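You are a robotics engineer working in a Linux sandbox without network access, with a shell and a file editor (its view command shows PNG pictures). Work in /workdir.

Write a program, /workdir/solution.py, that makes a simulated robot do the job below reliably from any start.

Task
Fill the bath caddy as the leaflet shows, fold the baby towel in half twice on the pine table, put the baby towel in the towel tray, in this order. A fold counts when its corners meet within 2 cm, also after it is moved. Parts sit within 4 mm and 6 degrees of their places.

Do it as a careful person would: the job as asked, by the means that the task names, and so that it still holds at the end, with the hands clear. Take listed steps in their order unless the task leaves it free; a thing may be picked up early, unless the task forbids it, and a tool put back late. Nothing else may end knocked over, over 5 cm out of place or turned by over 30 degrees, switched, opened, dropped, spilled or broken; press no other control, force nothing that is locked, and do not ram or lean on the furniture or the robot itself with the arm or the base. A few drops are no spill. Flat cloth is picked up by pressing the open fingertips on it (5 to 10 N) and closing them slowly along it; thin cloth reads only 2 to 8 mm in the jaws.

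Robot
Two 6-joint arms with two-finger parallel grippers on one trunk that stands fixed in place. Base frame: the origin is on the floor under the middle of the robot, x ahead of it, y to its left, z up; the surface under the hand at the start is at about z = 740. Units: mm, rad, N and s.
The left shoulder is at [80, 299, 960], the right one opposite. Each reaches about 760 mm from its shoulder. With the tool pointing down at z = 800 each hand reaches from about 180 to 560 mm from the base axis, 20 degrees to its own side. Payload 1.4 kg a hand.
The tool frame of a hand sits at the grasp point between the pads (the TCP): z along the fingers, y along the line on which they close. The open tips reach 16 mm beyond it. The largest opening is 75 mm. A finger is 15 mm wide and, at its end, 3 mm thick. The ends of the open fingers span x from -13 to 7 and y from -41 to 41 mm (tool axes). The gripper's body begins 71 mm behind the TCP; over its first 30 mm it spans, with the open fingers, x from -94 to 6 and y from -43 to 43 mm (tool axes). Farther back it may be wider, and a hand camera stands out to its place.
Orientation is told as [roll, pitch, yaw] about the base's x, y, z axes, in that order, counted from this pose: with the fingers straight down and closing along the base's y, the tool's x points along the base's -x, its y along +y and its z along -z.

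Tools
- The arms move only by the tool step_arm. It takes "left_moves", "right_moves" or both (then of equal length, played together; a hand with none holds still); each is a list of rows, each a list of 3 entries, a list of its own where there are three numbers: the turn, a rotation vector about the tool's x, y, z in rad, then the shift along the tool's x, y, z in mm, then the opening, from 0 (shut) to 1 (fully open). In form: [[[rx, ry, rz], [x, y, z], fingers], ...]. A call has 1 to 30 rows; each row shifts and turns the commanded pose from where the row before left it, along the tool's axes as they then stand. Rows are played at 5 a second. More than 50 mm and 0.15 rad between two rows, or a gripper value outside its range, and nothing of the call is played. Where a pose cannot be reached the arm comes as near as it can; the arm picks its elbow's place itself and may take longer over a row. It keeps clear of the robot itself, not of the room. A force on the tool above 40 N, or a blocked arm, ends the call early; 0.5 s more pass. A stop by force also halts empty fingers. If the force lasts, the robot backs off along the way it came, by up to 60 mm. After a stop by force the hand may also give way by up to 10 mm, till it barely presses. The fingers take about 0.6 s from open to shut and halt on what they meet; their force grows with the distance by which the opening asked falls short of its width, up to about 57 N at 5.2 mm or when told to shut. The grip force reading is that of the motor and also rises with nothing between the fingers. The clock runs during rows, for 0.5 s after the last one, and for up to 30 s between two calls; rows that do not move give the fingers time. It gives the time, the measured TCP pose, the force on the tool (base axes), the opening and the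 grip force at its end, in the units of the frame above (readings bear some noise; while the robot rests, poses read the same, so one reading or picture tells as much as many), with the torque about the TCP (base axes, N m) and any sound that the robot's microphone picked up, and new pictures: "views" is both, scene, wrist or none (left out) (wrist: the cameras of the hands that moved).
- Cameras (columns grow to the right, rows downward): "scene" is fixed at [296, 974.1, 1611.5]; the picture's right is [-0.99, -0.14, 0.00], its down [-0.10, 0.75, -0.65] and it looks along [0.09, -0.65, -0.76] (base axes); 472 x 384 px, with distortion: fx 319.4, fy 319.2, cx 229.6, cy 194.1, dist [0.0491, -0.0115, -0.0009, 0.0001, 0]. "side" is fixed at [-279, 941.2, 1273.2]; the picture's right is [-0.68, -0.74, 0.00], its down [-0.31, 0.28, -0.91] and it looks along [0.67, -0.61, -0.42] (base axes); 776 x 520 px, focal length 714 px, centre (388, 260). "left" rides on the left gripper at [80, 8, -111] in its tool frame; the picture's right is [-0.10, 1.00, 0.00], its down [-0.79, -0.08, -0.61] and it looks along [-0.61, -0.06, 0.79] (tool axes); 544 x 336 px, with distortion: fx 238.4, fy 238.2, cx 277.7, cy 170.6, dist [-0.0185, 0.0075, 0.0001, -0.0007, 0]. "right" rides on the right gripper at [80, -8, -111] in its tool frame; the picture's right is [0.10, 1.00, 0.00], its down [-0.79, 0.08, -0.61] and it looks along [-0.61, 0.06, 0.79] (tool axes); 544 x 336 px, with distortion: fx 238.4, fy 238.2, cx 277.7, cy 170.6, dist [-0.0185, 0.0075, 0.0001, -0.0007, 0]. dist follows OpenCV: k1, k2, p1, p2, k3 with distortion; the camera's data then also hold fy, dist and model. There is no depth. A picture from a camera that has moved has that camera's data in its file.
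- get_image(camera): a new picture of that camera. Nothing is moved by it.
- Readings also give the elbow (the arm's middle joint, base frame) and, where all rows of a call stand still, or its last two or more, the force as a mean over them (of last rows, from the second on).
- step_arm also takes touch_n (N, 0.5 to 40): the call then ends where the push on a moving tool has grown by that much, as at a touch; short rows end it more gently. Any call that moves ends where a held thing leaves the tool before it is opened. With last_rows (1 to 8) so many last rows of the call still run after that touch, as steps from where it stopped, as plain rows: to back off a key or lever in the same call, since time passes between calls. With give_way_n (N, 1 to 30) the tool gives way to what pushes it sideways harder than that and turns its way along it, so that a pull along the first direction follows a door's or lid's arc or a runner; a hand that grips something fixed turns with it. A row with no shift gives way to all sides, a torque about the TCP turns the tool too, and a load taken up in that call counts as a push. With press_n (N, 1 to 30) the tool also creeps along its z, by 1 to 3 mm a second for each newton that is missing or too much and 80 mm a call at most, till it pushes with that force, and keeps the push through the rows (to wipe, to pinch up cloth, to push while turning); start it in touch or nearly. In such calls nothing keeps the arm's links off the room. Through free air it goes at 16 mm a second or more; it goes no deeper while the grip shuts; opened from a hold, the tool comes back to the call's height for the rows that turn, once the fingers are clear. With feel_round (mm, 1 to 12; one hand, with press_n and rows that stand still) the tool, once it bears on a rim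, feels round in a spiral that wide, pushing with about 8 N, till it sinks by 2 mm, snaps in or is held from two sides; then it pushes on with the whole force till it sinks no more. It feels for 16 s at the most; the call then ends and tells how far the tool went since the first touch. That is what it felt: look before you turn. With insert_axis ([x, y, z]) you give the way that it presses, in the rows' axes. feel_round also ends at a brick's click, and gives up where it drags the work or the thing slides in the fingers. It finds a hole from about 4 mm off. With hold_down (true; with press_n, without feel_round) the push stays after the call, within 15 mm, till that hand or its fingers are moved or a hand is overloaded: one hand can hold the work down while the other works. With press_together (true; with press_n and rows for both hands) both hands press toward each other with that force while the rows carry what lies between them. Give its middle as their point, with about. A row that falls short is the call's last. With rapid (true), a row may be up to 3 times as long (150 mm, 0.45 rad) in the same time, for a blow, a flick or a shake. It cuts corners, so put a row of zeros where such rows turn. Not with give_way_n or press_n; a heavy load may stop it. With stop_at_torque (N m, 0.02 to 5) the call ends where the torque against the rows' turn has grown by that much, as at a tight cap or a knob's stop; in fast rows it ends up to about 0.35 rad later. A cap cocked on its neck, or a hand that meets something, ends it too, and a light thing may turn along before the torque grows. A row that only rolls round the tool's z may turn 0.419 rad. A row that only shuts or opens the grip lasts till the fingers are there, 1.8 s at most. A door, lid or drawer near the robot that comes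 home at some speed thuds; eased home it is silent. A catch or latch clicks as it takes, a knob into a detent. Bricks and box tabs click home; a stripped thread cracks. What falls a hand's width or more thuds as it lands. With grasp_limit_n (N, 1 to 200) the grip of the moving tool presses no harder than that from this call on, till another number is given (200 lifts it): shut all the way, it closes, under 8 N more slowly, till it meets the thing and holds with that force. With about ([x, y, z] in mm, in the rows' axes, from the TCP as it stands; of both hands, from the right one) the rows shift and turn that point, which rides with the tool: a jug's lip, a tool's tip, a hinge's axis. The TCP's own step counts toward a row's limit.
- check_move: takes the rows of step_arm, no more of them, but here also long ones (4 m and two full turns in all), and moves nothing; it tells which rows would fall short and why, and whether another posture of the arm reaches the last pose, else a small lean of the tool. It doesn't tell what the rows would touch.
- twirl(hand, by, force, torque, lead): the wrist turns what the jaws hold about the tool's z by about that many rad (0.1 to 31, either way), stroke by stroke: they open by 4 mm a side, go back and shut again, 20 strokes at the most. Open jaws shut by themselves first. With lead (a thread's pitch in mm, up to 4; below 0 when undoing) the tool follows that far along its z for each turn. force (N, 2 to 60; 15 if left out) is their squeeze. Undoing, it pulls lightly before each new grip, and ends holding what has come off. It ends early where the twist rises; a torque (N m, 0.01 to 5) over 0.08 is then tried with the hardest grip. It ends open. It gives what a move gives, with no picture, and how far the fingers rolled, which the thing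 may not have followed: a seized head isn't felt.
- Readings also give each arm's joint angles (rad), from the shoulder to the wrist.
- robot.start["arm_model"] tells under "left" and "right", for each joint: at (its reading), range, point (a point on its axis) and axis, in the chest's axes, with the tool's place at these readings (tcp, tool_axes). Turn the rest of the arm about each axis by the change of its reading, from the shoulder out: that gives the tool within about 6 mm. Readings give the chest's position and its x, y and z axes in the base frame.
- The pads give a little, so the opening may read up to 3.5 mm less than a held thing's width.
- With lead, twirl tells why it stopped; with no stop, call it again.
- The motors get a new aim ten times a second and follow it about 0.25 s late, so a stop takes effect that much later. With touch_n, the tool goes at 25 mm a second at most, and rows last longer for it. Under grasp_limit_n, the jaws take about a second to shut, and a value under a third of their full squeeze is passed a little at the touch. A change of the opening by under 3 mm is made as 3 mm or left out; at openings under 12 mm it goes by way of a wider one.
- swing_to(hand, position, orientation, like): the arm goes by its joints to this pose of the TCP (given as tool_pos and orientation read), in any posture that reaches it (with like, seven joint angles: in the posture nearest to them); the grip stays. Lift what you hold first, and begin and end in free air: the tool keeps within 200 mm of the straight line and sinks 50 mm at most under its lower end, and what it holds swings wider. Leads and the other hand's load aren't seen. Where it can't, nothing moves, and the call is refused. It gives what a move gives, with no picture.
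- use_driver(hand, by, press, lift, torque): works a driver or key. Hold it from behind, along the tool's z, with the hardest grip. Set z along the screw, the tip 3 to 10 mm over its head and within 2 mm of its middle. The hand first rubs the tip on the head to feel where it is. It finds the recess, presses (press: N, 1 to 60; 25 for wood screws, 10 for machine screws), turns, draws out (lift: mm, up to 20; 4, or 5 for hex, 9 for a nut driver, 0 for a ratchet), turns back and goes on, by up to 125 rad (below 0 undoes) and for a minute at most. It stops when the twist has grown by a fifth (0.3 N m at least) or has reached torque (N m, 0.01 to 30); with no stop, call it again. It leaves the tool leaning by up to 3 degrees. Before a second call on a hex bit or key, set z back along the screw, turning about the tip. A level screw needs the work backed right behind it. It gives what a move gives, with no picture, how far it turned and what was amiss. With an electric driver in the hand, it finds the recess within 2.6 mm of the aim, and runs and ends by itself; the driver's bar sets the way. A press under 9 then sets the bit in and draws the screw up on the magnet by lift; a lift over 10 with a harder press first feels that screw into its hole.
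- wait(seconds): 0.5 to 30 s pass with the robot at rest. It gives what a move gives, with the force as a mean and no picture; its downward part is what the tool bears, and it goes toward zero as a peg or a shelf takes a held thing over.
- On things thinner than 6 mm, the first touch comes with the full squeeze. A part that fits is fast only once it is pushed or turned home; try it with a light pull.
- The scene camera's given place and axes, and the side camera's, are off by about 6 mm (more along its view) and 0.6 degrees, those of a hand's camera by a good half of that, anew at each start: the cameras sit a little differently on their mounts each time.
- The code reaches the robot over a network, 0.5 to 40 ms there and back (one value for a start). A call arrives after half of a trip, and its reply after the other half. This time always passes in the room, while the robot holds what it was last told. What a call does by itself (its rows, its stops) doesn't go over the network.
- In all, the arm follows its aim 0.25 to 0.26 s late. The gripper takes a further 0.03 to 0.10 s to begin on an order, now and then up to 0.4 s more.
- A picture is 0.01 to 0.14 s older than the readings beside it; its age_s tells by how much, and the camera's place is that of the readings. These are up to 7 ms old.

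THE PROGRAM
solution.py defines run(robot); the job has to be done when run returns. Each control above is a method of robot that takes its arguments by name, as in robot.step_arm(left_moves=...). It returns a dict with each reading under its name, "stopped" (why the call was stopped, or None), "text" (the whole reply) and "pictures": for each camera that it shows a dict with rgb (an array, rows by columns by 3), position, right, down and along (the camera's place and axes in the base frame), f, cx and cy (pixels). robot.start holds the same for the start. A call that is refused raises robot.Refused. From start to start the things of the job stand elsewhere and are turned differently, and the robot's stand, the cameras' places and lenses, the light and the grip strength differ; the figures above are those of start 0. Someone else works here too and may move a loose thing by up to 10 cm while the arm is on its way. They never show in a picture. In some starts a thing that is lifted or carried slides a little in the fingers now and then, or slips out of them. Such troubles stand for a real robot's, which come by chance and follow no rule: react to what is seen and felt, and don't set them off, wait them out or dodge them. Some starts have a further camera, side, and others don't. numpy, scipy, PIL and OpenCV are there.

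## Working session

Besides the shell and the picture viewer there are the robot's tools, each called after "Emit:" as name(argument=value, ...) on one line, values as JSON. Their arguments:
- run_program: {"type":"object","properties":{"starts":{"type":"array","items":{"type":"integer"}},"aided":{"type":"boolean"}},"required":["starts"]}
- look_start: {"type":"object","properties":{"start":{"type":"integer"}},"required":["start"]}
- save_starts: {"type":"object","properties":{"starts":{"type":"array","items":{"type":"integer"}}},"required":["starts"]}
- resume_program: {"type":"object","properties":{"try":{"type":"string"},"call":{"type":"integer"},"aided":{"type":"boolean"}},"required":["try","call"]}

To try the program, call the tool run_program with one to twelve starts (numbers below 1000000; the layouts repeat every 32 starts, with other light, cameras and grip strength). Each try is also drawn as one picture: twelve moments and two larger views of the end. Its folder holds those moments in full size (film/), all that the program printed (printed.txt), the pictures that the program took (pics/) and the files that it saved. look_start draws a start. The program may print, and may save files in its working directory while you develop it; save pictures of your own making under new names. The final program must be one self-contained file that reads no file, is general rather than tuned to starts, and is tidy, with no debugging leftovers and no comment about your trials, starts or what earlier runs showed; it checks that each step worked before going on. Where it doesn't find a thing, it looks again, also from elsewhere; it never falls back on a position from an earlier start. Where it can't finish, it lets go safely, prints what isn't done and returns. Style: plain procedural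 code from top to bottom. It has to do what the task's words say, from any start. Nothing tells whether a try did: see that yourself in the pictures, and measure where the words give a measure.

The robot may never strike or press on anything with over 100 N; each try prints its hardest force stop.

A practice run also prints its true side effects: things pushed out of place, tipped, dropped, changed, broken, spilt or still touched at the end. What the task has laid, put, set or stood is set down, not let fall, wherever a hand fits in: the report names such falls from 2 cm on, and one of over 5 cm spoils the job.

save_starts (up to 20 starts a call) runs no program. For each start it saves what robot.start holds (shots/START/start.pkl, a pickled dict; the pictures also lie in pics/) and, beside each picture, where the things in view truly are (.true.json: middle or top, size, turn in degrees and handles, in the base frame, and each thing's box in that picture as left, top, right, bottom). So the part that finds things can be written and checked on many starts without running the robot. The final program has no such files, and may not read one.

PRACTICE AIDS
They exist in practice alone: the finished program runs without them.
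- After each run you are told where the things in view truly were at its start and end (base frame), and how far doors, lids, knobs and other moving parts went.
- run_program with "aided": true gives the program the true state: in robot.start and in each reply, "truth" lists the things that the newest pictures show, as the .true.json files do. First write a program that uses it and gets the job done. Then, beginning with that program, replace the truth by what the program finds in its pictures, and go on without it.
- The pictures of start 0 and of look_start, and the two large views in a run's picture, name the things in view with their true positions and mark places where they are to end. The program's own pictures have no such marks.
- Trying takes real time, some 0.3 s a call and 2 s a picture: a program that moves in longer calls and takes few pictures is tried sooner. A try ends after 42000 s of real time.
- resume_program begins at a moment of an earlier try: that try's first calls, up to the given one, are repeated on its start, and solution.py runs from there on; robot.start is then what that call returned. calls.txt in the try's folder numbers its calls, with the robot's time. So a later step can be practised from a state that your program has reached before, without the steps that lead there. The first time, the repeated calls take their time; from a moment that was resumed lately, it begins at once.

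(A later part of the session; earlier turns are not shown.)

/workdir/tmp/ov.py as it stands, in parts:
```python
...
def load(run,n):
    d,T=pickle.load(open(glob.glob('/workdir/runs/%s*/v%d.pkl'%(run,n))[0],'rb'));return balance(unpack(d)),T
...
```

View /workdir/tmp/a.png

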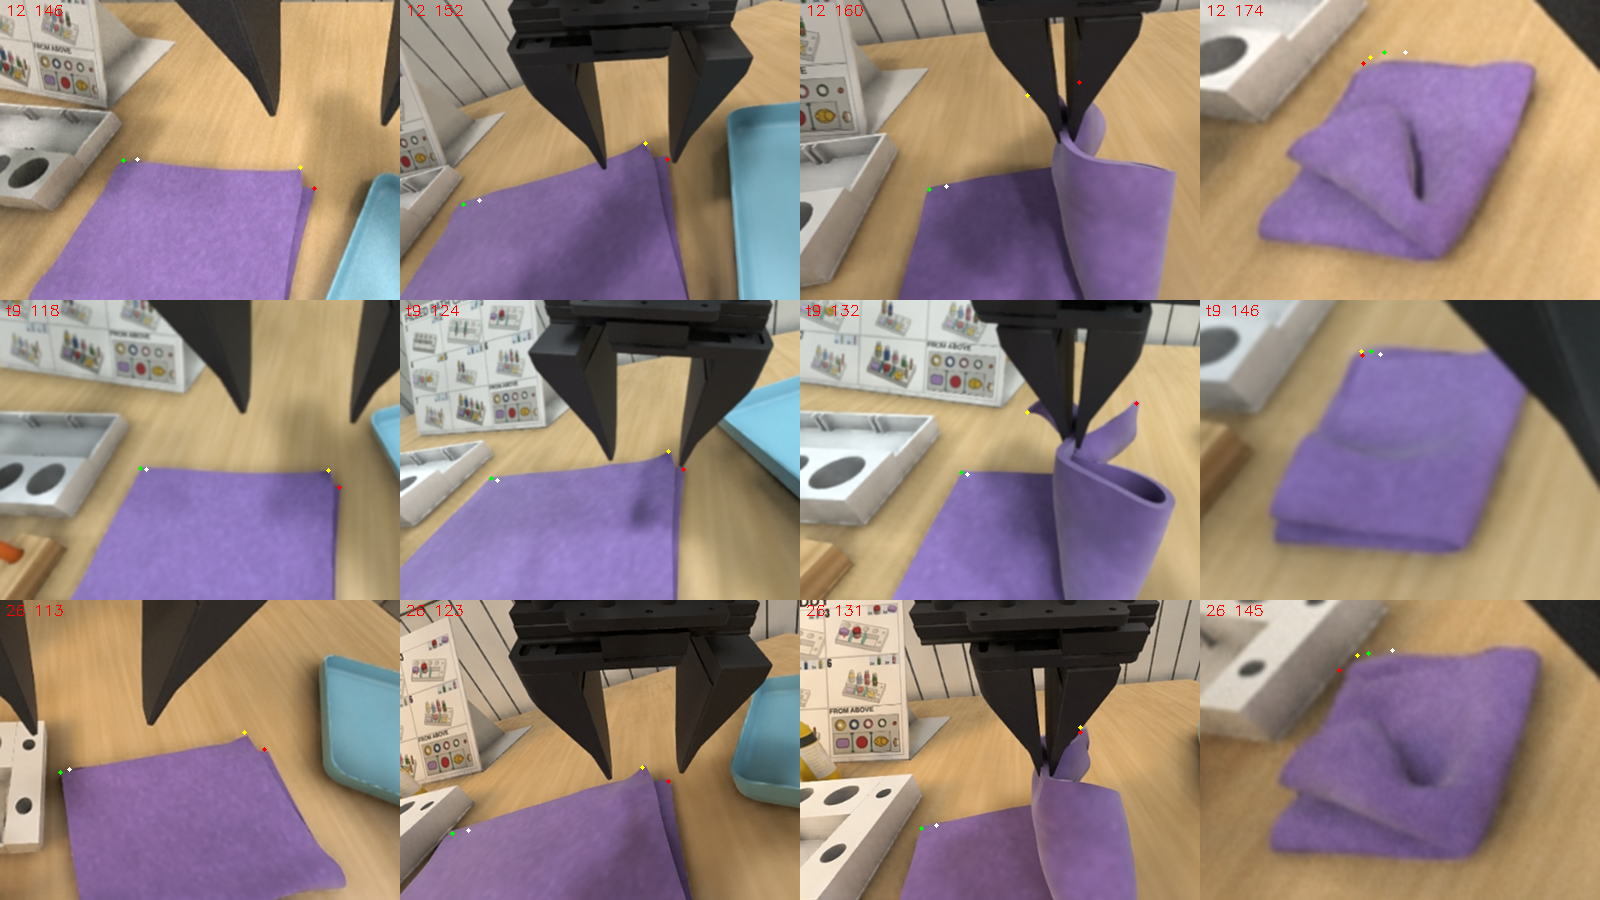

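```bash
cd /workdir && cat > tmp/g1.py <<'E'
import json,glob,numpy as np
o=[]
for s in range(32):
    T={}
    for f in glob.glob('/workdir/shots/%d/pics/*.true.json'%s):
        d=json.load(open(f));d=d if isinstance(d,list) else d.get('things',d)
        for t in d: T[t['name']]=t
    t=T['pine table'];c=np.array(T['baby towel']['own_corners'])
    o.append((s,t['top'][0]-t['size'][1]/2 if t['size'][1]<t['size'][0] else t['top'][0]-t['size'][0]/2,c[:2,0].mean(),t['size'],t['yaw']))
print([(s,int(e),int(c)) for s,e,c,_,_ in o]);print({(tuple(x[3]),x[4]) for x in o})
E
python3 tmp/g1.py; cat tmp/z7.py | head -30
```

```text
[(0, 205, 264), (1, 205, 274), (2, 205, 264), (3, 205, 267), (4, 205, 220), (5, 205, 290), (6, 205, 242), (7, 205, 286), (8, 305, 322), (9, 205, 272), (10, 255, 272), (11, 255, 259), (12, 155, 192), (13, 205, 257), (14, 205, 239), (15, 155, 192), (16, 205, 217), (17, 205, 242), (18, 155, 215), (19, 305, 406), (20, 255, 307), (21, 155, 245), (22, 205, 275), (23, 205, 281), (24, 155, 251), (25, 205, 222), (26, 205, 253), (27, 205, 227), (28, 205, 306), (29, 205, 258), (30, 255, 313), (31, 255, 307)]
{((1380.0, 780.0), -90.0)}
from data import *
import time
KEYS=['divider0','divider1','soap','jar','duck','yellow','blue','pink','green','brush','thermometer']
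def mkworld(s):
    P=poses(s);th=leaflet_parts()
    for t,k in zip(th,KEYS): t.pose=P[k] if t.alike<3 else (P[k][0],np.eye(3))
    st=start(s);V=[balance(view_of(st['pictures']['scene']))];lf=find_leaflet(V)[0]
    return Record(caddy=P['caddy'],things=th,leaflet=lf,stands={t.name:(t.pose,[t.stand]) for t in th if t.stand}),P
arm=Record(side=1,hand='left',shift=np.zeros(3),tilt=np.eye(3),offsets=np.zeros(6))
if __name__=='__main__':
  for s in map(int,sys.argv[1:]):
    w,P=mkworld(s);o=[];t0=time.time()
    for t in w.things:
        for n in range(5):
            try: m,pl=next_move(arm,w,t)
            except Trouble: o.append(t.name[:5]+' NONE');break
            g=pl.grasp
            if not pl.final or pl.cost>8 or g.key[0] and 'duck' not in t.name: o.append('%s%s %.0f g%d l%.1f%s'%(m.name[:5],'' if pl.final else '>%d,%d'%tuple(pl.goal[0][:2]),pl.cost,g.key[0],LEANS[g.key[2]],' +%.0f'%(pl.goal[0][2]-744) if pl.final and pl.goal[0][2]>745 else ''))
            m.pose=pl.goal
            if pl.final:break
        t.pose=place_of(w.caddy,t);t.placed=True
    if o: print(s,'%.0fs'%(time.time()-t0),'|'.join(o),flush=True)
```

```bash
cd /workdir && ls src dev tmp | head -120 && wc -l src/* && cat src/p7_towel.py
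```

```text
dev:
__pycache__
arm0.py
build.sh
cadfit.py
cam0.py
cloth.py
common.py
errfit.py
kin.py
lib.py
spy.py
spyt.py
t_cal.py
t_err.py
t_err2.py
t_err3.py
tail_f.py
tail_geo.py
tail_l.py
tail_nudge.py
tail_t.py
tail_x.py
watch.py

src:
p0_head.py
p1_arm.py
p1b_solids.py
p2_cam.py
p3_see.py
p4_things.py
p5_plan.py
p6_caddy.py
p7_towel.py

tmp:
__pycache__
a.png
b.png
b1.py
b2.py
brv.pkl
c1.py
c2.py
cad.pkl
crop.sh
d1.py
d2.py
data.py
e1.py
e10.py
e11.py
e12.py
e2.py
e3.py
e4.py
e5.py
e6.py
e7.py
e8.py
e9.py
ed.py
f1.pkl
f1.py
f2.py
f3.py
f3_0.pkl
f3_1.pkl
f4.py
f5.py
f6.py
g1.py
g2.py
h1.py
h2.py
hv16.pkl
hv18.pkl
hv31.pkl
hv34.pkl
hv35.pkl
hv38.pkl
hv40.pkl
hv43.pkl
hv44.pkl
hv52.pkl
hv53.pkl
hv60.pkl
k0.py
k1.py
k2.py
k3.py
k_049_start34.pkl
k_050_start10.pkl
k_050_start11.pkl
k_050_start12.pkl
k_050_start23.pkl
k_050_start35.pkl
k_050_start6.pkl
k_050_start8.pkl
k_050_start9.pkl
l1.py
last.sh
lg.sh
ln.sh
lw.sh
mont.py
o1.txt
o2.txt
ov.py
ov2.py
ov3.py
picks.pkl
prof.pkl
seg.sh
sh1.py
sh2.py
shapefit.py
sn.py
st.py
   21 src/p0_head.py
  340 src/p1_arm.py
   29 src/p1b_solids.py
  270 src/p2_cam.py
  164 src/p3_see.py
  151 src/p4_things.py
  213 src/p5_plan.py
  420 src/p6_caddy.py
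  341 src/p7_towel.py
 1949 total


# ---------------------------------------------------------- seeing the towel
# An edge's frame lies at its middle, with x into the cloth.

TOWEL_LENGTH, TOWEL_WIDTH = 338.0, 260.0
TOWEL_SHAPES = [(345, 260), (175, 266), (178, 138)]
TRAY_SOLID = (0, 0, 116, 96, 18, 0, 30)


def patch_box(views, colour, height):
    """The frame and the size of the least rectangle round the largest patch of a colour on a level, or None."""
    centre = np.array([450.0, -50.0])
    charts = [from_above(view, colour_map(view, colour), centre, (800, 1200), TABLE + height, 2.0) for view in views]
    share = sum(chart * seen for chart, seen in charts) / (sum(seen for _, seen in charts) + 0.01)
    rims = cv2.findContours(cv2.morphologyEx(np.uint8(share > 0.4), cv2.MORPH_OPEN, np.ones((3, 3))), cv2.RETR_EXTERNAL, cv2.CHAIN_APPROX_NONE)[0]
    rims = [rim for rim in rims if cv2.contourArea(rim) > 2000]
    if not rims:
        return None
    rim = max(rims, key=cv2.contourArea)
    R = rot_z(wrap(np.radians(cv2.minAreaRect(rim)[2]), np.pi / 2))
    points = (centre + 2 * rim[:, 0] - np.array(share.shape[::-1]) + 1) @ R[:2, :2]
    return (R @ np.r_[(points.min(0) + points.max(0)) / 2, TABLE], R), np.ptp(points, axis=0) + 2


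def edge_of(frame, size, quarter, height):
    """An edge of a rectangle and its half length: the near, right, far or left one for quarter 0 to 3."""
    R = frame[1] @ rot_z(quarter * np.pi / 2)
    return (frame[0] - R[:, 0] * size[quarter % 2] / 2 + height * UP, R), size[1 - quarter % 2] / 2


def cloth_ends(view, spots, outward, search, screens):
    """How far out from each spot the picture shows the cloth to end, and where it shows that plainly."""
    offsets = np.arange(-search - 6, search + 6.01, 0.5)
    points = spots[:, None] + offsets[:, None] * outward
    pixels = project(view, points).reshape(*points.shape[:2], 2)
    seen = in_sight(view, pixels) & ~screened(view.p, points.reshape(-1, 3), screens).reshape(points.shape[:2])
    cloth, unseen = np.cumsum(sample(colour_map(view, "purple"), pixels), 1), np.cumsum(~seen, 1)
    drop = (2 * cloth[:, 12:-12] - cloth[:, :-24] - cloth[:, 24:]) / 12 * (unseen[:, 24:] == unseen[:, :-24])
    return offsets[12 + drop.argmax(1)], drop.max(1) > 0.6


def see_edge(views, edge, half, screens, search=35):
    """An edge of the towel and its half length, as pictures show it and the two edges beside it; None if they don't."""
    for reach in (search, 12):
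        lines = [(np.array([[0, y, 0] for y in np.linspace(15 - half, half - 15, 24)]), np.array([-1, 0, 0]))]
        lines += [(np.array([[x, side * half, 0] for x in range(15, 100, 7)]), np.array([0, side, 0])) for side in (1, -1)]
        rows = []
        for (spots, outward), view in product(lines, views):
            found, plain = cloth_ends(view, placed(spots, edge), edge[1] @ outward, reach, screens)
            rows += [[*outward[:2], abs(outward[1]), np.cross(spot, outward)[2] * 1e-3, gap] for spot, gap in zip(spots[plain], found[plain])]
        rows = np.reshape(rows, (-1, 5))
        if (rows[:, 2] == 0).sum() < 6 or (rows[:, 2] == 1).sum() < 4:
            return None
        step = robust_step(rows[:, :4], -rows[:, 4], reach / 6, np.diag(1 / np.square([40, 40, 5, 100])), np.zeros(4))[0]
        edge, half = compose(edge, (np.r_[step[:2], 0], rot_z(step[3] * 1e-3))), half + step[2]
    return edge, half


def hover_at(arm, world, point):
    """Go to high above a point, with the camera on the table ahead."""
    lean = np.interp(np.linalg.norm(point[:2] - shoulder(arm)[:2]), [260, 390, 450, 510], [-0.08, 0.14, 0.28, 0.48])
    R = rot_z(heading(arm, point)) @ rot_y(-lean) @ tool_axes(-heading(arm, point))
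    follow((arm, travel(arm, world, (np.r_[point[:2], 990], R))), rest=2)


def view_table(arm, world, place):
    hover_at(arm, world, np.array(place, float))
    return look(arm)


def see_towel(world):
    """The towel's outline in pictures from both hands, and how often that shows it to be folded (None: crumpled)."""
    views = []
    for places in ([(250, 270), (250, -160)], [(390, 200), (390, -90)], [(300, 420), (330, -330)]):
        views += [view_table(arm, world, place) for arm, place in zip(world.arms, places)]
        box = patch_box(views, "purple", 8)
        if box and len(views) > 2:
            folds = [k for k, shape in enumerate(TOWEL_SHAPES) if np.abs(box[1] - shape).max() < 28]
            return Record(views=views, frame=box[0], size=box[1], folds=folds[0] if folds else None)
    raise Trouble("the towel was not found")


def towel_edge(world, towel, quarter):
    height = (3, 7, 14)[towel.folds]
    found = see_edge(towel.views, *edge_of(*patch_box(towel.views, "purple", height), quarter, height), obstacles(world))
    if found is None:
        raise Trouble("the towel's edge was not seen")
    return found


def see_tray(arm, world):
    """Find the tray; its frame has x along its long sides."""
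    views = []
    for place in [(330, -250), (400, -330), (400, -150), (270, -400), (480, -280)]:
        views.append(view_table(arm, world, place))
        box = patch_box(views, "sky", 28)
        if box and np.abs(np.sort(box[1])[::-1] - np.multiply(TRAY_SOLID[2:4], 2)).max() < 14:
            (p, R), size = box
            world.stands["tray"] = ((p, rot_z(wrap(yaw_of(R) + (size[0] < size[1]) * np.pi / 2, np.pi))), [TRAY_SOLID])
            return world.stands["tray"][0]
    raise Trouble("the towel tray was not found")


# --------------------------------------------------------- handling the towel
# An edge is taken between one finger on the cloth and one on the table beside it.
# The hand is placed by a point of its own, most often the pinch between the tips.

PINCH = np.array([1.0, 0.0, 12.0])
TILTS = np.arange(-0.7, 0.71, 0.05)


def cloth_pose(arm, solids, point, inward, scoop, aside, opening=None):
    """The tool's pose for a pinch at a point, with the jaws closing along inward, and how awkward it is. The tips tilt
    to the left by aside, and inward as nearly by scoop as reach and solids allow. With an opening, the inner tip
    is over the point and the lower one on the table."""
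    across = np.cross(UP, inward)
    sense = np.sign(across[0] if abs(across[0]) > 0.7 else -arm.side * across[1])
    upright = rot(aside * inward) @ tool_axes(np.arctan2(sense * across[1], sense * across[0]))
    best = Record(cost=np.inf, pose=None)
    for dislike, ahead in sorted((16 * (ahead - scoop) ** 2, ahead) for ahead in ([scoop] if opening else TILTS)):
        if dislike > best.cost:
            break
        R = rot(-ahead * across) @ upright
        p = point - R @ PINCH
        if opening:
            tips = [R @ [1, side * (opening / 2 + 1.5), 16] for side in (-sense, sense)]
            p = np.r_[(point - tips[0])[:2], TABLE + 1 - min(tips[0][2], tips[1][2])]
        q = motors_for(arm, p, R)
        if slack(q) > 0.06:
            body = arm_spheres(arm, q, hand_spheres(opening) if opening else PALM)
            gap = min(clearance(body, solids), lowest(body[-len(PALM) - 3:]) - TABLE - 15)
            cost = dislike + (max(1.05 - elbow_bend(arm, q), 0) / 0.3) ** 2 + max(4 - gap, 0) ** 2
            best = Record(cost=cost, pose=(p, R)) if cost < best.cost else best
    return best


def beside(world, arm, pose):
    """The solids in the way of one arm while the other holds a pose, if any."""
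    spheres = [] if pose is None else arm_spheres(arm, motors_for(arm, *pose), PALM) + [0, 0, 0, 10]
    return gather(bodies(world) + [((np.array([x, y, z]), np.eye(3)), [(0, 0, r, r, r, -r, r)]) for x, y, z, r in spheres])


def glide(arms, paths, step=18.0, **options):
    """Take each arm's pinch straight through the poses of its path, all arms in step."""
    ways, postures = [[tool_pose(arm), *path] for arm, path in zip(arms, paths)], [[] for _ in arms]
    for k in range(1, len(ways[0])):
        count = max(len(line(arm, way[k - 1], way[k], step, PINCH)) for arm, way in zip(arms, ways))
        for arm, way, run in zip(arms, ways, postures):
            run += line(arm, way[k - 1], way[k], step, PINCH, count)
    return follow(*zip(arms, postures), **options)


def set_jaws(arms, opening):
    """Go to an opening at once. A halt because the cloth moves in the jaws does no harm."""
    for _ in range(2):
        try:
            return play([(arm, [arm.command] * 2, [opening / 75] * 2) for arm in arms], grasp_limit_n=200)
        except Trouble as trouble:
            print("While working the jaws: %s" % trouble)


def lifted(pose, height):
    return pose[0] + height * UP, pose[1]


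def hover_over(arms, world, poses, opening):
    """Bring the open hands over poses; two hands come from the sides."""
    for arm, (p, R) in list(zip(arms, poses))[::-1]:
        arm.grip = opening / 75
        wide = lifted((p + [10, 50 * arm.side, 0], R), 140) if len(arms) > 1 else lifted((p, R), 70)
        follow((arm, travel(arm, world, wide)), rest=2)
    if len(arms) > 1:
        glide(arms, [[lifted(pose, 130), lifted(pose, 70)] for pose in poses], step=25, rest=2)


def press_on(arms, poses, depth):
    """From above, press the fingertips on the cloth."""
    glide(arms, [[lifted(pose, 10)] for pose in poses], step=10, learn=0.6)
    glide(arms, [[(p - depth * (UP + 0.3 * rot_z(heading(arm, p))[:, 0]), R)] for arm, (p, R) in zip(arms, poses)], step=6, learn=0)


def release(arms, opening):
    """Let the cloth go and rise from it."""
    set_jaws(arms, opening)
    glide(arms, [[lifted(tool_pose(arm), 30)] for arm in arms], step=10, learn=0)
    glide(arms, [[lifted(tool_pose(arm), 50)] for arm in arms], step=25, learn=0)


def hand_poses(world, hold, frame, knot):
    """The poses of the holding hands at a knot (x, y, height, scoop) of a frame whose x points into the cloth
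    as it lay, and their cost. At height 0 the open fingers stand on the cloth."""
    (x, y, height, scoop), poses, cost = knot, [], 0
    for arm, aside in zip(hold.arms, hold.asides):
        point = np.r_[placed(np.array([x, y + arm.side * (hold.taut if height else hold.apart) / 2, 0]), frame)[:2], TABLE + height]
        way = cloth_pose(arm, beside(world, hold.arms[0], poses[0] if poses else None), point, frame[1][:, 0], scoop, aside,
                         None if height else hold.opening)
        poses, cost = poses + [way.pose], cost + way.cost
    return poses, cost


def reachable_poses(world, hold, frame, knot):
    poses, cost = hand_poses(world, hold, frame, knot)
    if np.isinf(cost):
        raise Trouble("the towel is out of reach")
    return poses


def plan_hold(world, arms, grip, stops):
    """A grip with its arms, its cost, and for each arm the sideways tilt that best suits all stops (frame, knot).
    That tilt stays the same till the release, or the hand would twist the cloth."""
    hold = Record(**vars(grip), arms=arms, asides=[], cost=np.inf)
    for count, arm in enumerate(arms):
        chosen, hold.cost = hold.asides[:count], np.inf
        for dislike, aside in sorted((9 * (aside + arm.side * grip.splay) ** 2, aside) for aside in TILTS):
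            if dislike < hold.cost:
                trial = Record(**{**vars(hold), "asides": chosen + [aside]})
                cost = dislike + sum(hand_poses(world, trial, *stop)[1] for stop in stops)
                hold.cost, hold.asides = min((hold.cost, hold.asides), (cost, trial.asides))
        if np.isinf(hold.cost):
            break
    return hold


def stand_back(world, busy):
    for arm in world.arms:
        if all(arm is not other for other in busy):
            hover_at(arm, world, shoulder(arm) + [190, 60 * arm.side, 0])


def take_edge(world, hold, found):
    """Look at an edge of the towel from close by and grip it. Gives its frame."""
    if np.isinf(hold.cost):
        raise Trouble("the towel is out of reach")
    stand_back(world, hold.arms)
    hover_over(hold.arms, world, reachable_poses(world, hold, found[0], hold.start), hold.opening)
    close = see_edge([look(arm) for arm in hold.arms], *found, obstacles(world), 20)
    if close is None or np.linalg.norm(close[0][0] - found[0][0]) > 15:
        raise Trouble("the towel is not where it was")
    press_on(hold.arms, reachable_poses(world, hold, close[0], hold.start), hold.depth)
    set_jaws(hold.arms, 0)
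    if any(arm.width < hold.least for arm in hold.arms):
        raise Trouble("the towel's edge was not caught")
    return close[0]


def carry(world, hold, frame, knots):
    """Take the held edge through knots of a frame."""
    glide(hold.arms, list(zip(*(reachable_poses(world, hold, frame, knot) for knot in knots))), learn=0)
    if any(arm.width < 0.6 * hold.least for arm in hold.arms):
        raise Trouble("the towel slipped out of the fingers")


# ---------------------------------------------------------- folding the towel
# The first fold leaves the top layer a little to the left, because the second
# fold takes more cloth from its outer layer than from its inner one.

SINGLE = Record(opening=36.0, start=(24, 0, 0, 0.1), splay=0.15, depth=9.0, least=1.2, apart=222.0, taut=238.0)
DOUBLE = Record(opening=44.0, start=(33, 0, 0, 0.25), splay=0.0, depth=9.0, least=3.2, apart=0.0, taut=0.0)
FOURFOLD = Record(opening=56.0, start=(38, 0, 0, 0.3), splay=0.0, depth=9.0, least=6.0, apart=0.0, taut=0.0)
STAGGER = 13.0
HEM = 27.0
CLEAR_OF_TRUNK = 230.0


def slide_out(world, towel, distance):
    """Press the open fingertips on the flat towel's far end and draw it away from the robot."""
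    frame = compose(towel.frame, (np.array([towel.size[0] / 2 - 75, 18, 0]), rot_z(np.pi / 2)))
    ends = [(frame, (0, 0, 0, 0)), ((frame[0] + [distance, 0, 0], frame[1]), (0, 0, 0, 0))]
    flat = Record(**{**vars(SINGLE), "apart": 0.0, "splay": 0.0})
    hold = min((plan_hold(world, [arm], flat, ends) for arm in world.arms), key=lambda hold: hold.cost)
    if np.isinf(hold.cost):
        raise Trouble("the towel is out of reach")
    start, end = (reachable_poses(world, hold, *stop) for stop in ends)
    stand_back(world, hold.arms)
    hover_over(hold.arms, world, start, hold.opening)
    press_on(hold.arms, start, 6)
    glide(hold.arms, [[lifted(end[0], -6)]], step=8, learn=0)
    release(hold.arms, hold.opening)


def free_lane(world, fold):
    """How far to the side of a fold line's frame the folded towel has most room, also for a finger at its right."""
    solids = obstacles(world)
    rims = [(np.array([[x, y, 5, 0] for x in range(first, last, 10)], float), wanted)
            for first, last, y, wanted in [(-40, 180, 130 + STAGGER, 14), (-40, 180, -130, 10), (65, 100, -130, 36)]]

    def crowding(shift):
        gaps = [wanted - clearance(np.c_[placed(rim[:, :3] + [0, shift, 0], fold), rim[:, 3]], solids) for rim, wanted in rims]
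        return np.square(np.maximum(gaps, 0)) @ [1, 1, 0.25] + 0.02 * shift ** 2
    return min(range(-40, 41, 2), key=crowding)


def turned_back(frame):
    return frame[0], frame[1] @ rot_z(np.pi)


def fold_away(world, towel):
    """The first fold: both hands take the near edge, draw the towel flat and lay that edge on the far one."""
    found = towel_edge(world, towel, 0)
    p, R = found[0]
    slant = SINGLE.apart / 2 * abs(R[1, 0])
    if p[0] - slant < CLEAR_OF_TRUNK:
        return slide_out(world, towel, CLEAR_OF_TRUNK + 25 - p[0] + slant)
    fold = np.r_[(p + (np.clip(p[0], 297, 320) + slant - p[0]) * R[:, 0])[:2], TABLE], R
    fold = compose(fold, (np.array([0, free_lane(world, fold), 0]), np.eye(3)))
    far = compose(fold, (np.array([TOWEL_LENGTH / 2, 0, 3]), np.eye(3)))
    lay = [(x, STAGGER, height, 0) for x, height in ((-169, 158), (-70, 88), (-HEM, 43))]
    hold = plan_hold(world, world.arms, SINGLE, [(found[0], SINGLE.start), (fold, (-65, 0, 25, 0)), (far, lay[-1])])
    edge = take_edge(world, hold, found)
    held = np.mean([placed(placed(PINCH, tool_pose(arm)), invert(edge))[0] for arm in hold.arms])
    carry(world, hold, edge, [(held, 0, 20, 0.05)])
    carry(world, hold, fold, [(-65, 0, 25, 0), (-65, 0, 166, 0)])
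    seen = see_edge([look(arm) for arm in hold.arms], turned_back(far), TOWEL_WIDTH / 2, obstacles(world), 45)
    carry(world, hold, turned_back(seen[0]) if seen else far, lay)
    release(hold.arms, 52)


def fold_aside(world, towel):
    """The second fold: one hand takes the middle of the right edge and lays it on the left one."""
    found = towel_edge(world, towel, 1)
    left = compose(found[0], (np.array([TOWEL_WIDTH + STAGGER, 0, 0]), np.eye(3)))
    lay = [(x - 8, -4, height, -0.15) for x, height in ((-60, 90), (-HEM, 52))]
    hold = min((plan_hold(world, [arm], DOUBLE, [(found[0], DOUBLE.start), (left, lay[-1])]) for arm in world.arms), key=lambda hold: hold.cost)
    carry(world, hold, take_edge(world, hold, found), [(10, 0, 12, 0.25), (65, 0, 65, 0), (125, 0, 118, 0)])
    seen = see_edge([look(hold.arms[0])], turned_back(left), TOWEL_LENGTH / 4, obstacles(world), 30)
    carry(world, hold, turned_back(seen[0]) if seen else left, lay)
    release(hold.arms, 52)


def put_in_tray(world, towel):
    """Take the folded towel by its back and draw it over the rim into the tray."""
    arm = world.arms[1]
    p, R = see_tray(arm, world)
    tray, found = (p, R @ rot_z(np.pi / 2)), towel_edge(world, towel, 1)
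    way = [(150, 0, 70, 0.3), (100, 0, 80, 0.3), (40, 0, 76, 0.3), (-25, 0, 52, 0.3), (-62, 0, 24, 0.2)]
    hold = plan_hold(world, [arm], FOURFOLD, [(found[0], FOURFOLD.start), (tray, way[0]), (tray, way[-1])])
    carry(world, hold, take_edge(world, hold, found), [(-15, 0, 22, 0.3)])
    carry(world, hold, tray, way[:2])
    carry(world, hold, tray, way[2:])
    release([arm], arm.width + 22)
```

```bash
cd /workdir && cat src/p0_head.py src/p1_arm.py
```

```text
"""Fill the bath caddy, fold the baby towel twice and lay it in the towel tray.

Both arms are first calibrated on the caddy with their hand cameras. After that every
thing is measured in a picture just before it is gripped, in the hand, and in its place.
Units are mm and rad, in the base frame.
"""
from itertools import product
from types import SimpleNamespace as Record

import cv2
import numpy as np
from scipy.optimize import least_squares
from scipy.spatial.transform import Rotation

TABLE = 740.0
UP = np.array([0.0, 0.0, 1.0])


class Trouble(Exception):
    """A step did not work out; the text says why."""


# ---------------------------------------------------------------- kinematics

DOWNWARD = np.diag([-1.0, 1.0, -1.0])
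WRIST_TO_TCP = np.array([44.0, 0.0, 166.3])
FOREARM = np.hypot(60.0, 245.0)
JOINT_LOW = np.array([-1.9, -1.535, 0.035, -1.535, -1.535, -2.059])
JOINT_HIGH = np.array([1.9, 2.059, 3.054, 1.535, 1.535, 2.059])


def rot_x(a):
    c, s = np.cos(a), np.sin(a)
    return np.array([[1, 0, 0], [0, c, -s], [0, s, c]])


def rot_y(a):
    c, s = np.cos(a), np.sin(a)
    return np.array([[c, 0, s], [0, 1, 0], [-s, 0, c]])


def rot_z(a):
    c, s = np.cos(a), np.sin(a)
    return np.array([[c, -s, 0], [s, c, 0], [0, 0, 1]])


def rot(vector):
    return cv2.Rodrigues(np.array(vector, float))[0]


def rot_vector(R):
    return Rotation.from_matrix(R).as_rotvec()


def unit(vector):
    return vector / np.linalg.norm(vector)


def wrap(a, period=2 * np.pi):
    return (a + period / 2) % period - period / 2


def yaw_of(R):
    return np.arctan2(R[1, 0], R[0, 0])


def compose(a, b):
    return a[0] + a[1] @ b[0], a[1] @ b[1]


def invert(pose):
    return -pose[1].T @ pose[0], pose[1].T


def placed(points, pose):
    return points @ pose[1].T + pose[0]


def tool_axes(yaw, lean=0.0):
    """Fingers closing level, across the direction yaw, with their tips leaning toward it."""
    return rot_z(yaw) @ rot_y(-lean) @ DOWNWARD


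def shoulder(arm):
    return np.array([60.0, 300.0 * arm.side, 960.0]) + arm.shift


def as_drawn(arm):
    """The arm without its calibration, as its readings have it."""
    return Record(side=arm.side, shift=np.zeros(3), tilt=np.eye(3))


def heading(arm, point):
    return np.arctan2(point[1] - 300.0 * arm.side, point[0] - 60.0)


def chain(arm, q):
    """The tool's pose, and a point on and the direction of each joint's axis."""
    base = arm.tilt @ rot_z(q[0])
    upper = base @ rot_y(q[1])
    fore = upper @ rot_y(q[2])
    hand = fore @ rot_y(q[3])
    R = hand @ rot_x(q[4]) @ rot_z(q[5])
    points = shoulder(arm) + np.cumsum(
        [np.zeros(3), base[:, 0] * 20, upper[:, 2] * 264, fore @ [-60, 0, 245], hand[:, 2] * 74, np.zeros(3)], 0)
    axes = np.array([base[:, 2], base[:, 1], base[:, 1], base[:, 1], hand[:, 0], R[:, 2]])
    return points[5] + R @ WRIST_TO_TCP, R, points, axes


def forward(arm, q):
    return chain(arm, q)[:2]


def inverse(arm, p, R):
    """Joint angles for a tool pose, or None beyond the arm's length."""
    w = (p - R @ WRIST_TO_TCP - shoulder(arm)) @ arm.tilt
    turn = np.arctan2(w[1], w[0])
    M = rot_z(-turn) @ arm.tilt.T @ R
    pitch = np.arctan2(M[0, 2], M[2, 2]) % (2 * np.pi)
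    N = rot_y(-pitch) @ M
    u, v = np.hypot(w[0], w[1]) - 20 - 74 * np.sin(pitch), w[2] - 74 * np.cos(pitch)
    c = (u * u + v * v - 264 ** 2 - FOREARM ** 2) / (2 * 264 * FOREARM)
    if abs(c) > 1:
        return None
    bend = np.arccos(c)
    q1 = np.arctan2(u, v) - np.arctan2(FOREARM * np.sin(bend), 264 + FOREARM * np.cos(bend))
    q2 = bend + np.arctan2(60, 245)
    return np.array([turn, q1, q2, pitch - q1 - q2, np.arctan2(-N[1, 2], N[2, 2]), np.arctan2(-N[0, 1], N[0, 0])])


def motors_for(arm, p, R):
    """Motor angles that bring the calibrated tool to a pose, or None."""
    q = inverse(arm, np.asarray(p, float), R)
    return None if q is None else q - arm.offsets


def slack(q):
    """How far a posture is from the ends of the joints and from the stretched elbow."""
    if q is None:
        return -1.0
    return min((q - JOINT_LOW).min(), (JOINT_HIGH - q).min(), (q[2] - 0.42) / 2)


def elbow_bend(arm, q):
    """The elbow's angle, less what a forward shift of the shoulder takes of it. Under about 1, the tool strays from its readings."""
    return 0.24 + np.arccos(min(np.cos(q[2] - 0.24) + max(arm.shift[0], 0) / 129, 1))


def reaches(arm, p, R, margin=0.04):
    return slack(motors_for(arm, p, R)) > margin


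# -------------------------------------------------------------------- motion
# A joint sticks until its command leads it by a certain angle. That lead is added
# to the commands, and trimmed from the readings wherever the arm stops in free air.

GEAR_PLAY = np.array([0.35, 0.06, 0.025, 0.06, 0.1, 0.12])
PLAY_ENDS = np.array([0.008, 0.04, 0.03, 0.03, 0.03, 0.03])
RUN_IN = np.array([[0.006, 0.008, 0.012, 0.012, 0.008, 0.01], [0.006, 0.026, 0.012, 0.012, 0.008, 0.01]])
ROW_UNITS = np.repeat([np.radians(0.01), 0.1], 3)


def read_pose(reply, hand):
    R = Rotation.from_euler("xyz", reply[hand + "_orientation"]).as_matrix() @ DOWNWARD
    return np.array(reply[hand + "_tool_pos"], float), R


def take_readings(arm, reply):
    q = inverse(as_drawn(arm), *read_pose(reply, arm.hand))
    arm.q = arm.q if q is None else q
    arm.width = reply[arm.hand + "_gripper_width"]


def new_arm(robot, hand):
    arm = Record(robot=robot, hand=hand, side=1 if hand == "left" else -1, grip=1.0, q=None,
                 offsets=np.zeros(6), shift=np.zeros(3), tilt=np.eye(3), trim=np.zeros((2, 6)), remainder=np.zeros(6))
    take_readings(arm, robot.start)
    arm.command = arm.q.copy()
    p, R = read_pose(robot.start, hand)
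    view = view_of(robot.start["pictures"][hand])
    arm.mount = arm.given_mount = (R.T @ (view.p - p), R.T @ view.R)
    return arm


def gear_angles(arm):
    """The motor angles less the play that the motors' pull takes up."""
    return arm.q - GEAR_PLAY * np.clip(arm.command - arm.q, -PLAY_ENDS, PLAY_ENDS)


def tool_pose(arm):
    return forward(arm, gear_angles(arm) + arm.offsets)


def leads(arm, q):
    """The leads at which the joints begin to turn backward (row 0) and forward (row 1)."""
    reach = np.linalg.norm((chain(arm, q)[2][4] - shoulder(arm))[:2])
    band = np.array([6.5, 6 + 0.048 * reach, 16.5, 18, 16, 13]) * 1e-3
    middle = np.array([0, -4, 0, -1, 0, 0]) * 1e-3
    return np.array([middle - band, middle + band]) + arm.trim


def row_between(arm, a, b, grip):
    """The row from one joint command to another; what its rounding loses is carried over."""
    (pa, Ra), (pb, Rb) = forward(arm, a), forward(arm, b)
    wanted = np.r_[rot_vector(Ra.T @ Rb), Ra.T @ (pb - pa)] + arm.remainder
    row = np.round(wanted / ROW_UNITS) * ROW_UNITS
    arm.remainder = wanted - row
    return [row[:3].tolist(), row[3:].tolist(), float(grip)]


def row_size(arm, a, b):
    """The way between two joint commands, as a share of the longest row."""
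    (pa, Ra), (pb, Rb) = forward(arm, a), forward(arm, b)
    return max(np.linalg.norm(pb - pa) / 45, np.linalg.norm(rot_vector(Ra.T @ Rb)) / 0.135)


def regain_command(arm, reply):
    """Where the arm stopped or fell short, the command is unknown: set it to the pose that the arm has."""
    arm.command, arm.remainder = arm.q.copy(), np.zeros(6)
    try:
        take_readings(arm, arm.robot.swing_to(hand=arm.hand, position=reply[arm.hand + "_tool_pos"], like=reply[arm.hand + "_joint angles"],
                                              orientation=reply[arm.hand + "_orientation"]))
    except arm.robot.Refused:
        pass


def play(tracks, **options):
    """Send joint commands. A track is (arm, commands, openings); all are equally long."""
    arms = [track[0] for track in tracks]
    rows, sent = [], [[arm.command for arm in arms]]
    for k in range(len(tracks[0][1])):
        starts, goals = sent[-1], [np.clip(track[1][k], JOINT_LOW + 0.002, JOINT_HIGH - 0.002) for track in tracks]
        parts = 1
        while any(row_size(arm, a + (b - a) * n / parts, a + (b - a) * (n + 1) / parts) > 1
                  for arm, a, b in zip(arms, starts, goals) for n in range(parts)):
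            parts += 1
        for n in range(parts):
            sent.append([a + (b - a) * (n + 1) / parts for a, b in zip(starts, goals)])
            rows.append([row_between(arm, a, b, track[2][k]) for arm, a, b, track in zip(arms, sent[-2], sent[-1], tracks)])
    for first in range(0, len(rows), 30):
        last = min(first + 30, len(rows))
        reply = arms[0].robot.step_arm(**{arm.hand + "_moves": [row[i] for row in rows[first:last]]
                                          for i, arm in enumerate(arms)}, **options)
        for i, arm in enumerate(arms):
            take_readings(arm, reply)
            arm.command, arm.grip = sent[last][i], rows[last - 1][i][2]
        if reply["stopped"]:
            for arm in arms:
                regain_command(arm, reply)
            raise Trouble(str(reply["stopped"]))
    return reply


def with_leads(arm, postures):
    """Commands that make the joints follow a list of postures, and each joint's last run in one direction."""
    lead, at, run, commands = arm.command - arm.q, arm.q.copy(), np.zeros(6), []
    for q in postures:
        step = np.where(np.abs(q - at) > 0.0012, q - at, 0)
        backward, onward = leads(arm, q)
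        lead = np.where(step > 0, onward, np.where(step < 0, backward, lead))
        run = np.where(run * step < 0, step, run + step)
        at = at + step
        commands.append(at + lead)
    return commands, run


def follow(*tracks, rest=1, learn=0.15, settle=0, **options):
    """Run (arm, postures) tracks together and come to rest; learn is 0 where the tool may touch something.
    Settling rows hardly move, and even out the scatter of the last step."""
    plans = [(arm, *with_leads(arm, postures)) for arm, postures in tracks]
    ends = [0.0005 * (k % 2) for k in range(1, settle + 1)] + [0] * rest
    reply = play([(arm, commands + [commands[-1] + end * np.sign(run) for end in ends], [arm.grip] * (len(commands) + len(ends)))
                  for arm, commands, run in plans], **options)
    for (arm, postures), (_, _, run) in zip(tracks, plans):
        for j in np.flatnonzero(np.abs(run) > 0.003):
            arm.trim[int(run[j] > 0), j] += learn * np.clip(postures[-1][j] - arm.q[j], -0.02, 0.02)
        arm.trim = arm.trim.clip(-0.03, 0.03)
        if learn and np.abs(postures[-1] - arm.q).max() > 0.05:
            regain_command(arm, reply)
            arm.trim[:] = 0
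    return reply


def line(arm, start, end, step, about=np.zeros(3), count=None):
    """Postures on the straight way between two tool poses; about is the tool's point that goes straight."""
    (pa, Ra), (pb, Rb) = start, end
    a, b = pa + Ra @ about, np.asarray(pb, float) + Rb @ about
    turn = rot_vector(Ra.T @ Rb)
    count = count or int(max(np.linalg.norm(b - a) / step, np.linalg.norm(turn) / (step * 0.004))) + 1
    postures = []
    for k in range(1, count + 1):
        R = Ra @ rot(turn * k / count)
        postures.append(motors_for(arm, a + (b - a) * k / count - R @ about, R))
    if min(slack(q) for q in postures) < -0.03:
        raise Trouble("a pose is out of reach")
    return postures


def run_in(arm, p, R, back, rows=4):
    """Postures that come to a pose from p + back so that every joint ends turning one known way."""
    goal, start = motors_for(arm, p, R), motors_for(arm, p + back, R)
    if goal is None or start is None:
        raise Trouble("a pose is out of reach")
    way = np.where(goal - start < -0.002, -1, 1)
    span = way * np.maximum(np.abs(goal - start), np.where(way > 0, RUN_IN[1], RUN_IN[0]))
    return [goal - span * k / rows for k in (rows, *range(rows, -1, -1))]


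def move(arm, p, R, back=None, within=2.0, tries=4, step=30.0, about=np.zeros(3)):
    """Go straight to a pose. With back, arrive from that offset, again and again till the tool's
    point about is within so many mm. Gives the error left."""
    p = np.asarray(p, float)
    if back is None:
        follow((arm, line(arm, tool_pose(arm), (p, R), step, about)))
    for attempt in range(0 if back is None else tries):
        way = line(arm, tool_pose(arm), (p + back, R), step, about)[:-1]
        follow((arm, way + run_in(arm, p, R, back)), learn=0.6 / (1 + 0.4 * attempt), settle=4)
        error = miss(arm, p, R, about)
        if np.linalg.norm(error - 0.6 * back * (error @ back) / (back @ back)) < within:
            break
        if attempt and np.linalg.norm(error) > 9:
            raise Trouble("the hand did not get to its goal")
    return miss(arm, p, R, about)


def miss(arm, p, R, about=np.zeros(3)):
    """The way from where the tool's point about is to where a pose puts it."""
    at, axes = tool_pose(arm)
    return p - at + (R - axes) @ about


def sink(arm, p, R, about, depth):
    """From a pose that was reached from above, go on down step by step till the tool bears on something.
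    Gives the way from that pose to where the tool's point about met it, or to the end."""
    before = motors_for(arm, p, R)
    lead, ways = arm.command - before, [-miss(arm, p, R, about)]
    drops = np.unique(np.minimum(np.cumsum([0, 3, 3, 3, 3] + [4] * 20), depth))
    for k in range(1, len(drops)):
        q = line(arm, (p, R), (p - drops[k] * UP, R), 0, count=1)[0]
        play([(arm, [q + lead + end * np.sign(q - before) for end in (0, 0.0005, 0, 0)], [arm.grip] * 4)])
        ways.append(-miss(arm, p, R, about))
        if k > 2 and ways[k - 2][2] - ways[k][2] < 0.45 * (drops[k] - drops[k - 2]):
            return np.r_[ways[k - 1][:2], ways[k][2]]
        before = q
    return ways[-1]


def joint_line(start, goal, step=0.09):
    count = int(np.abs(goal - start).max() / step) + 1
    return [start + (goal - start) * (k + 1) / count for k in range(count)]


def swing(arm, goal):
    """Go by the joints to a posture."""
    follow((arm, joint_line(arm.q, goal)), rest=3, learn=0.15)


def set_fingers(arm, opening, rows=1, **options):
    """Go to an opening in mm, evenly over so many rows."""
    grips = np.linspace(min(arm.grip, max(arm.width, opening) / 75), opening / 75, rows + 1)[1:].clip(0, 1)
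    return play([(arm, [arm.command] * (rows + 1), [*grips, grips[-1]])], **options)
```

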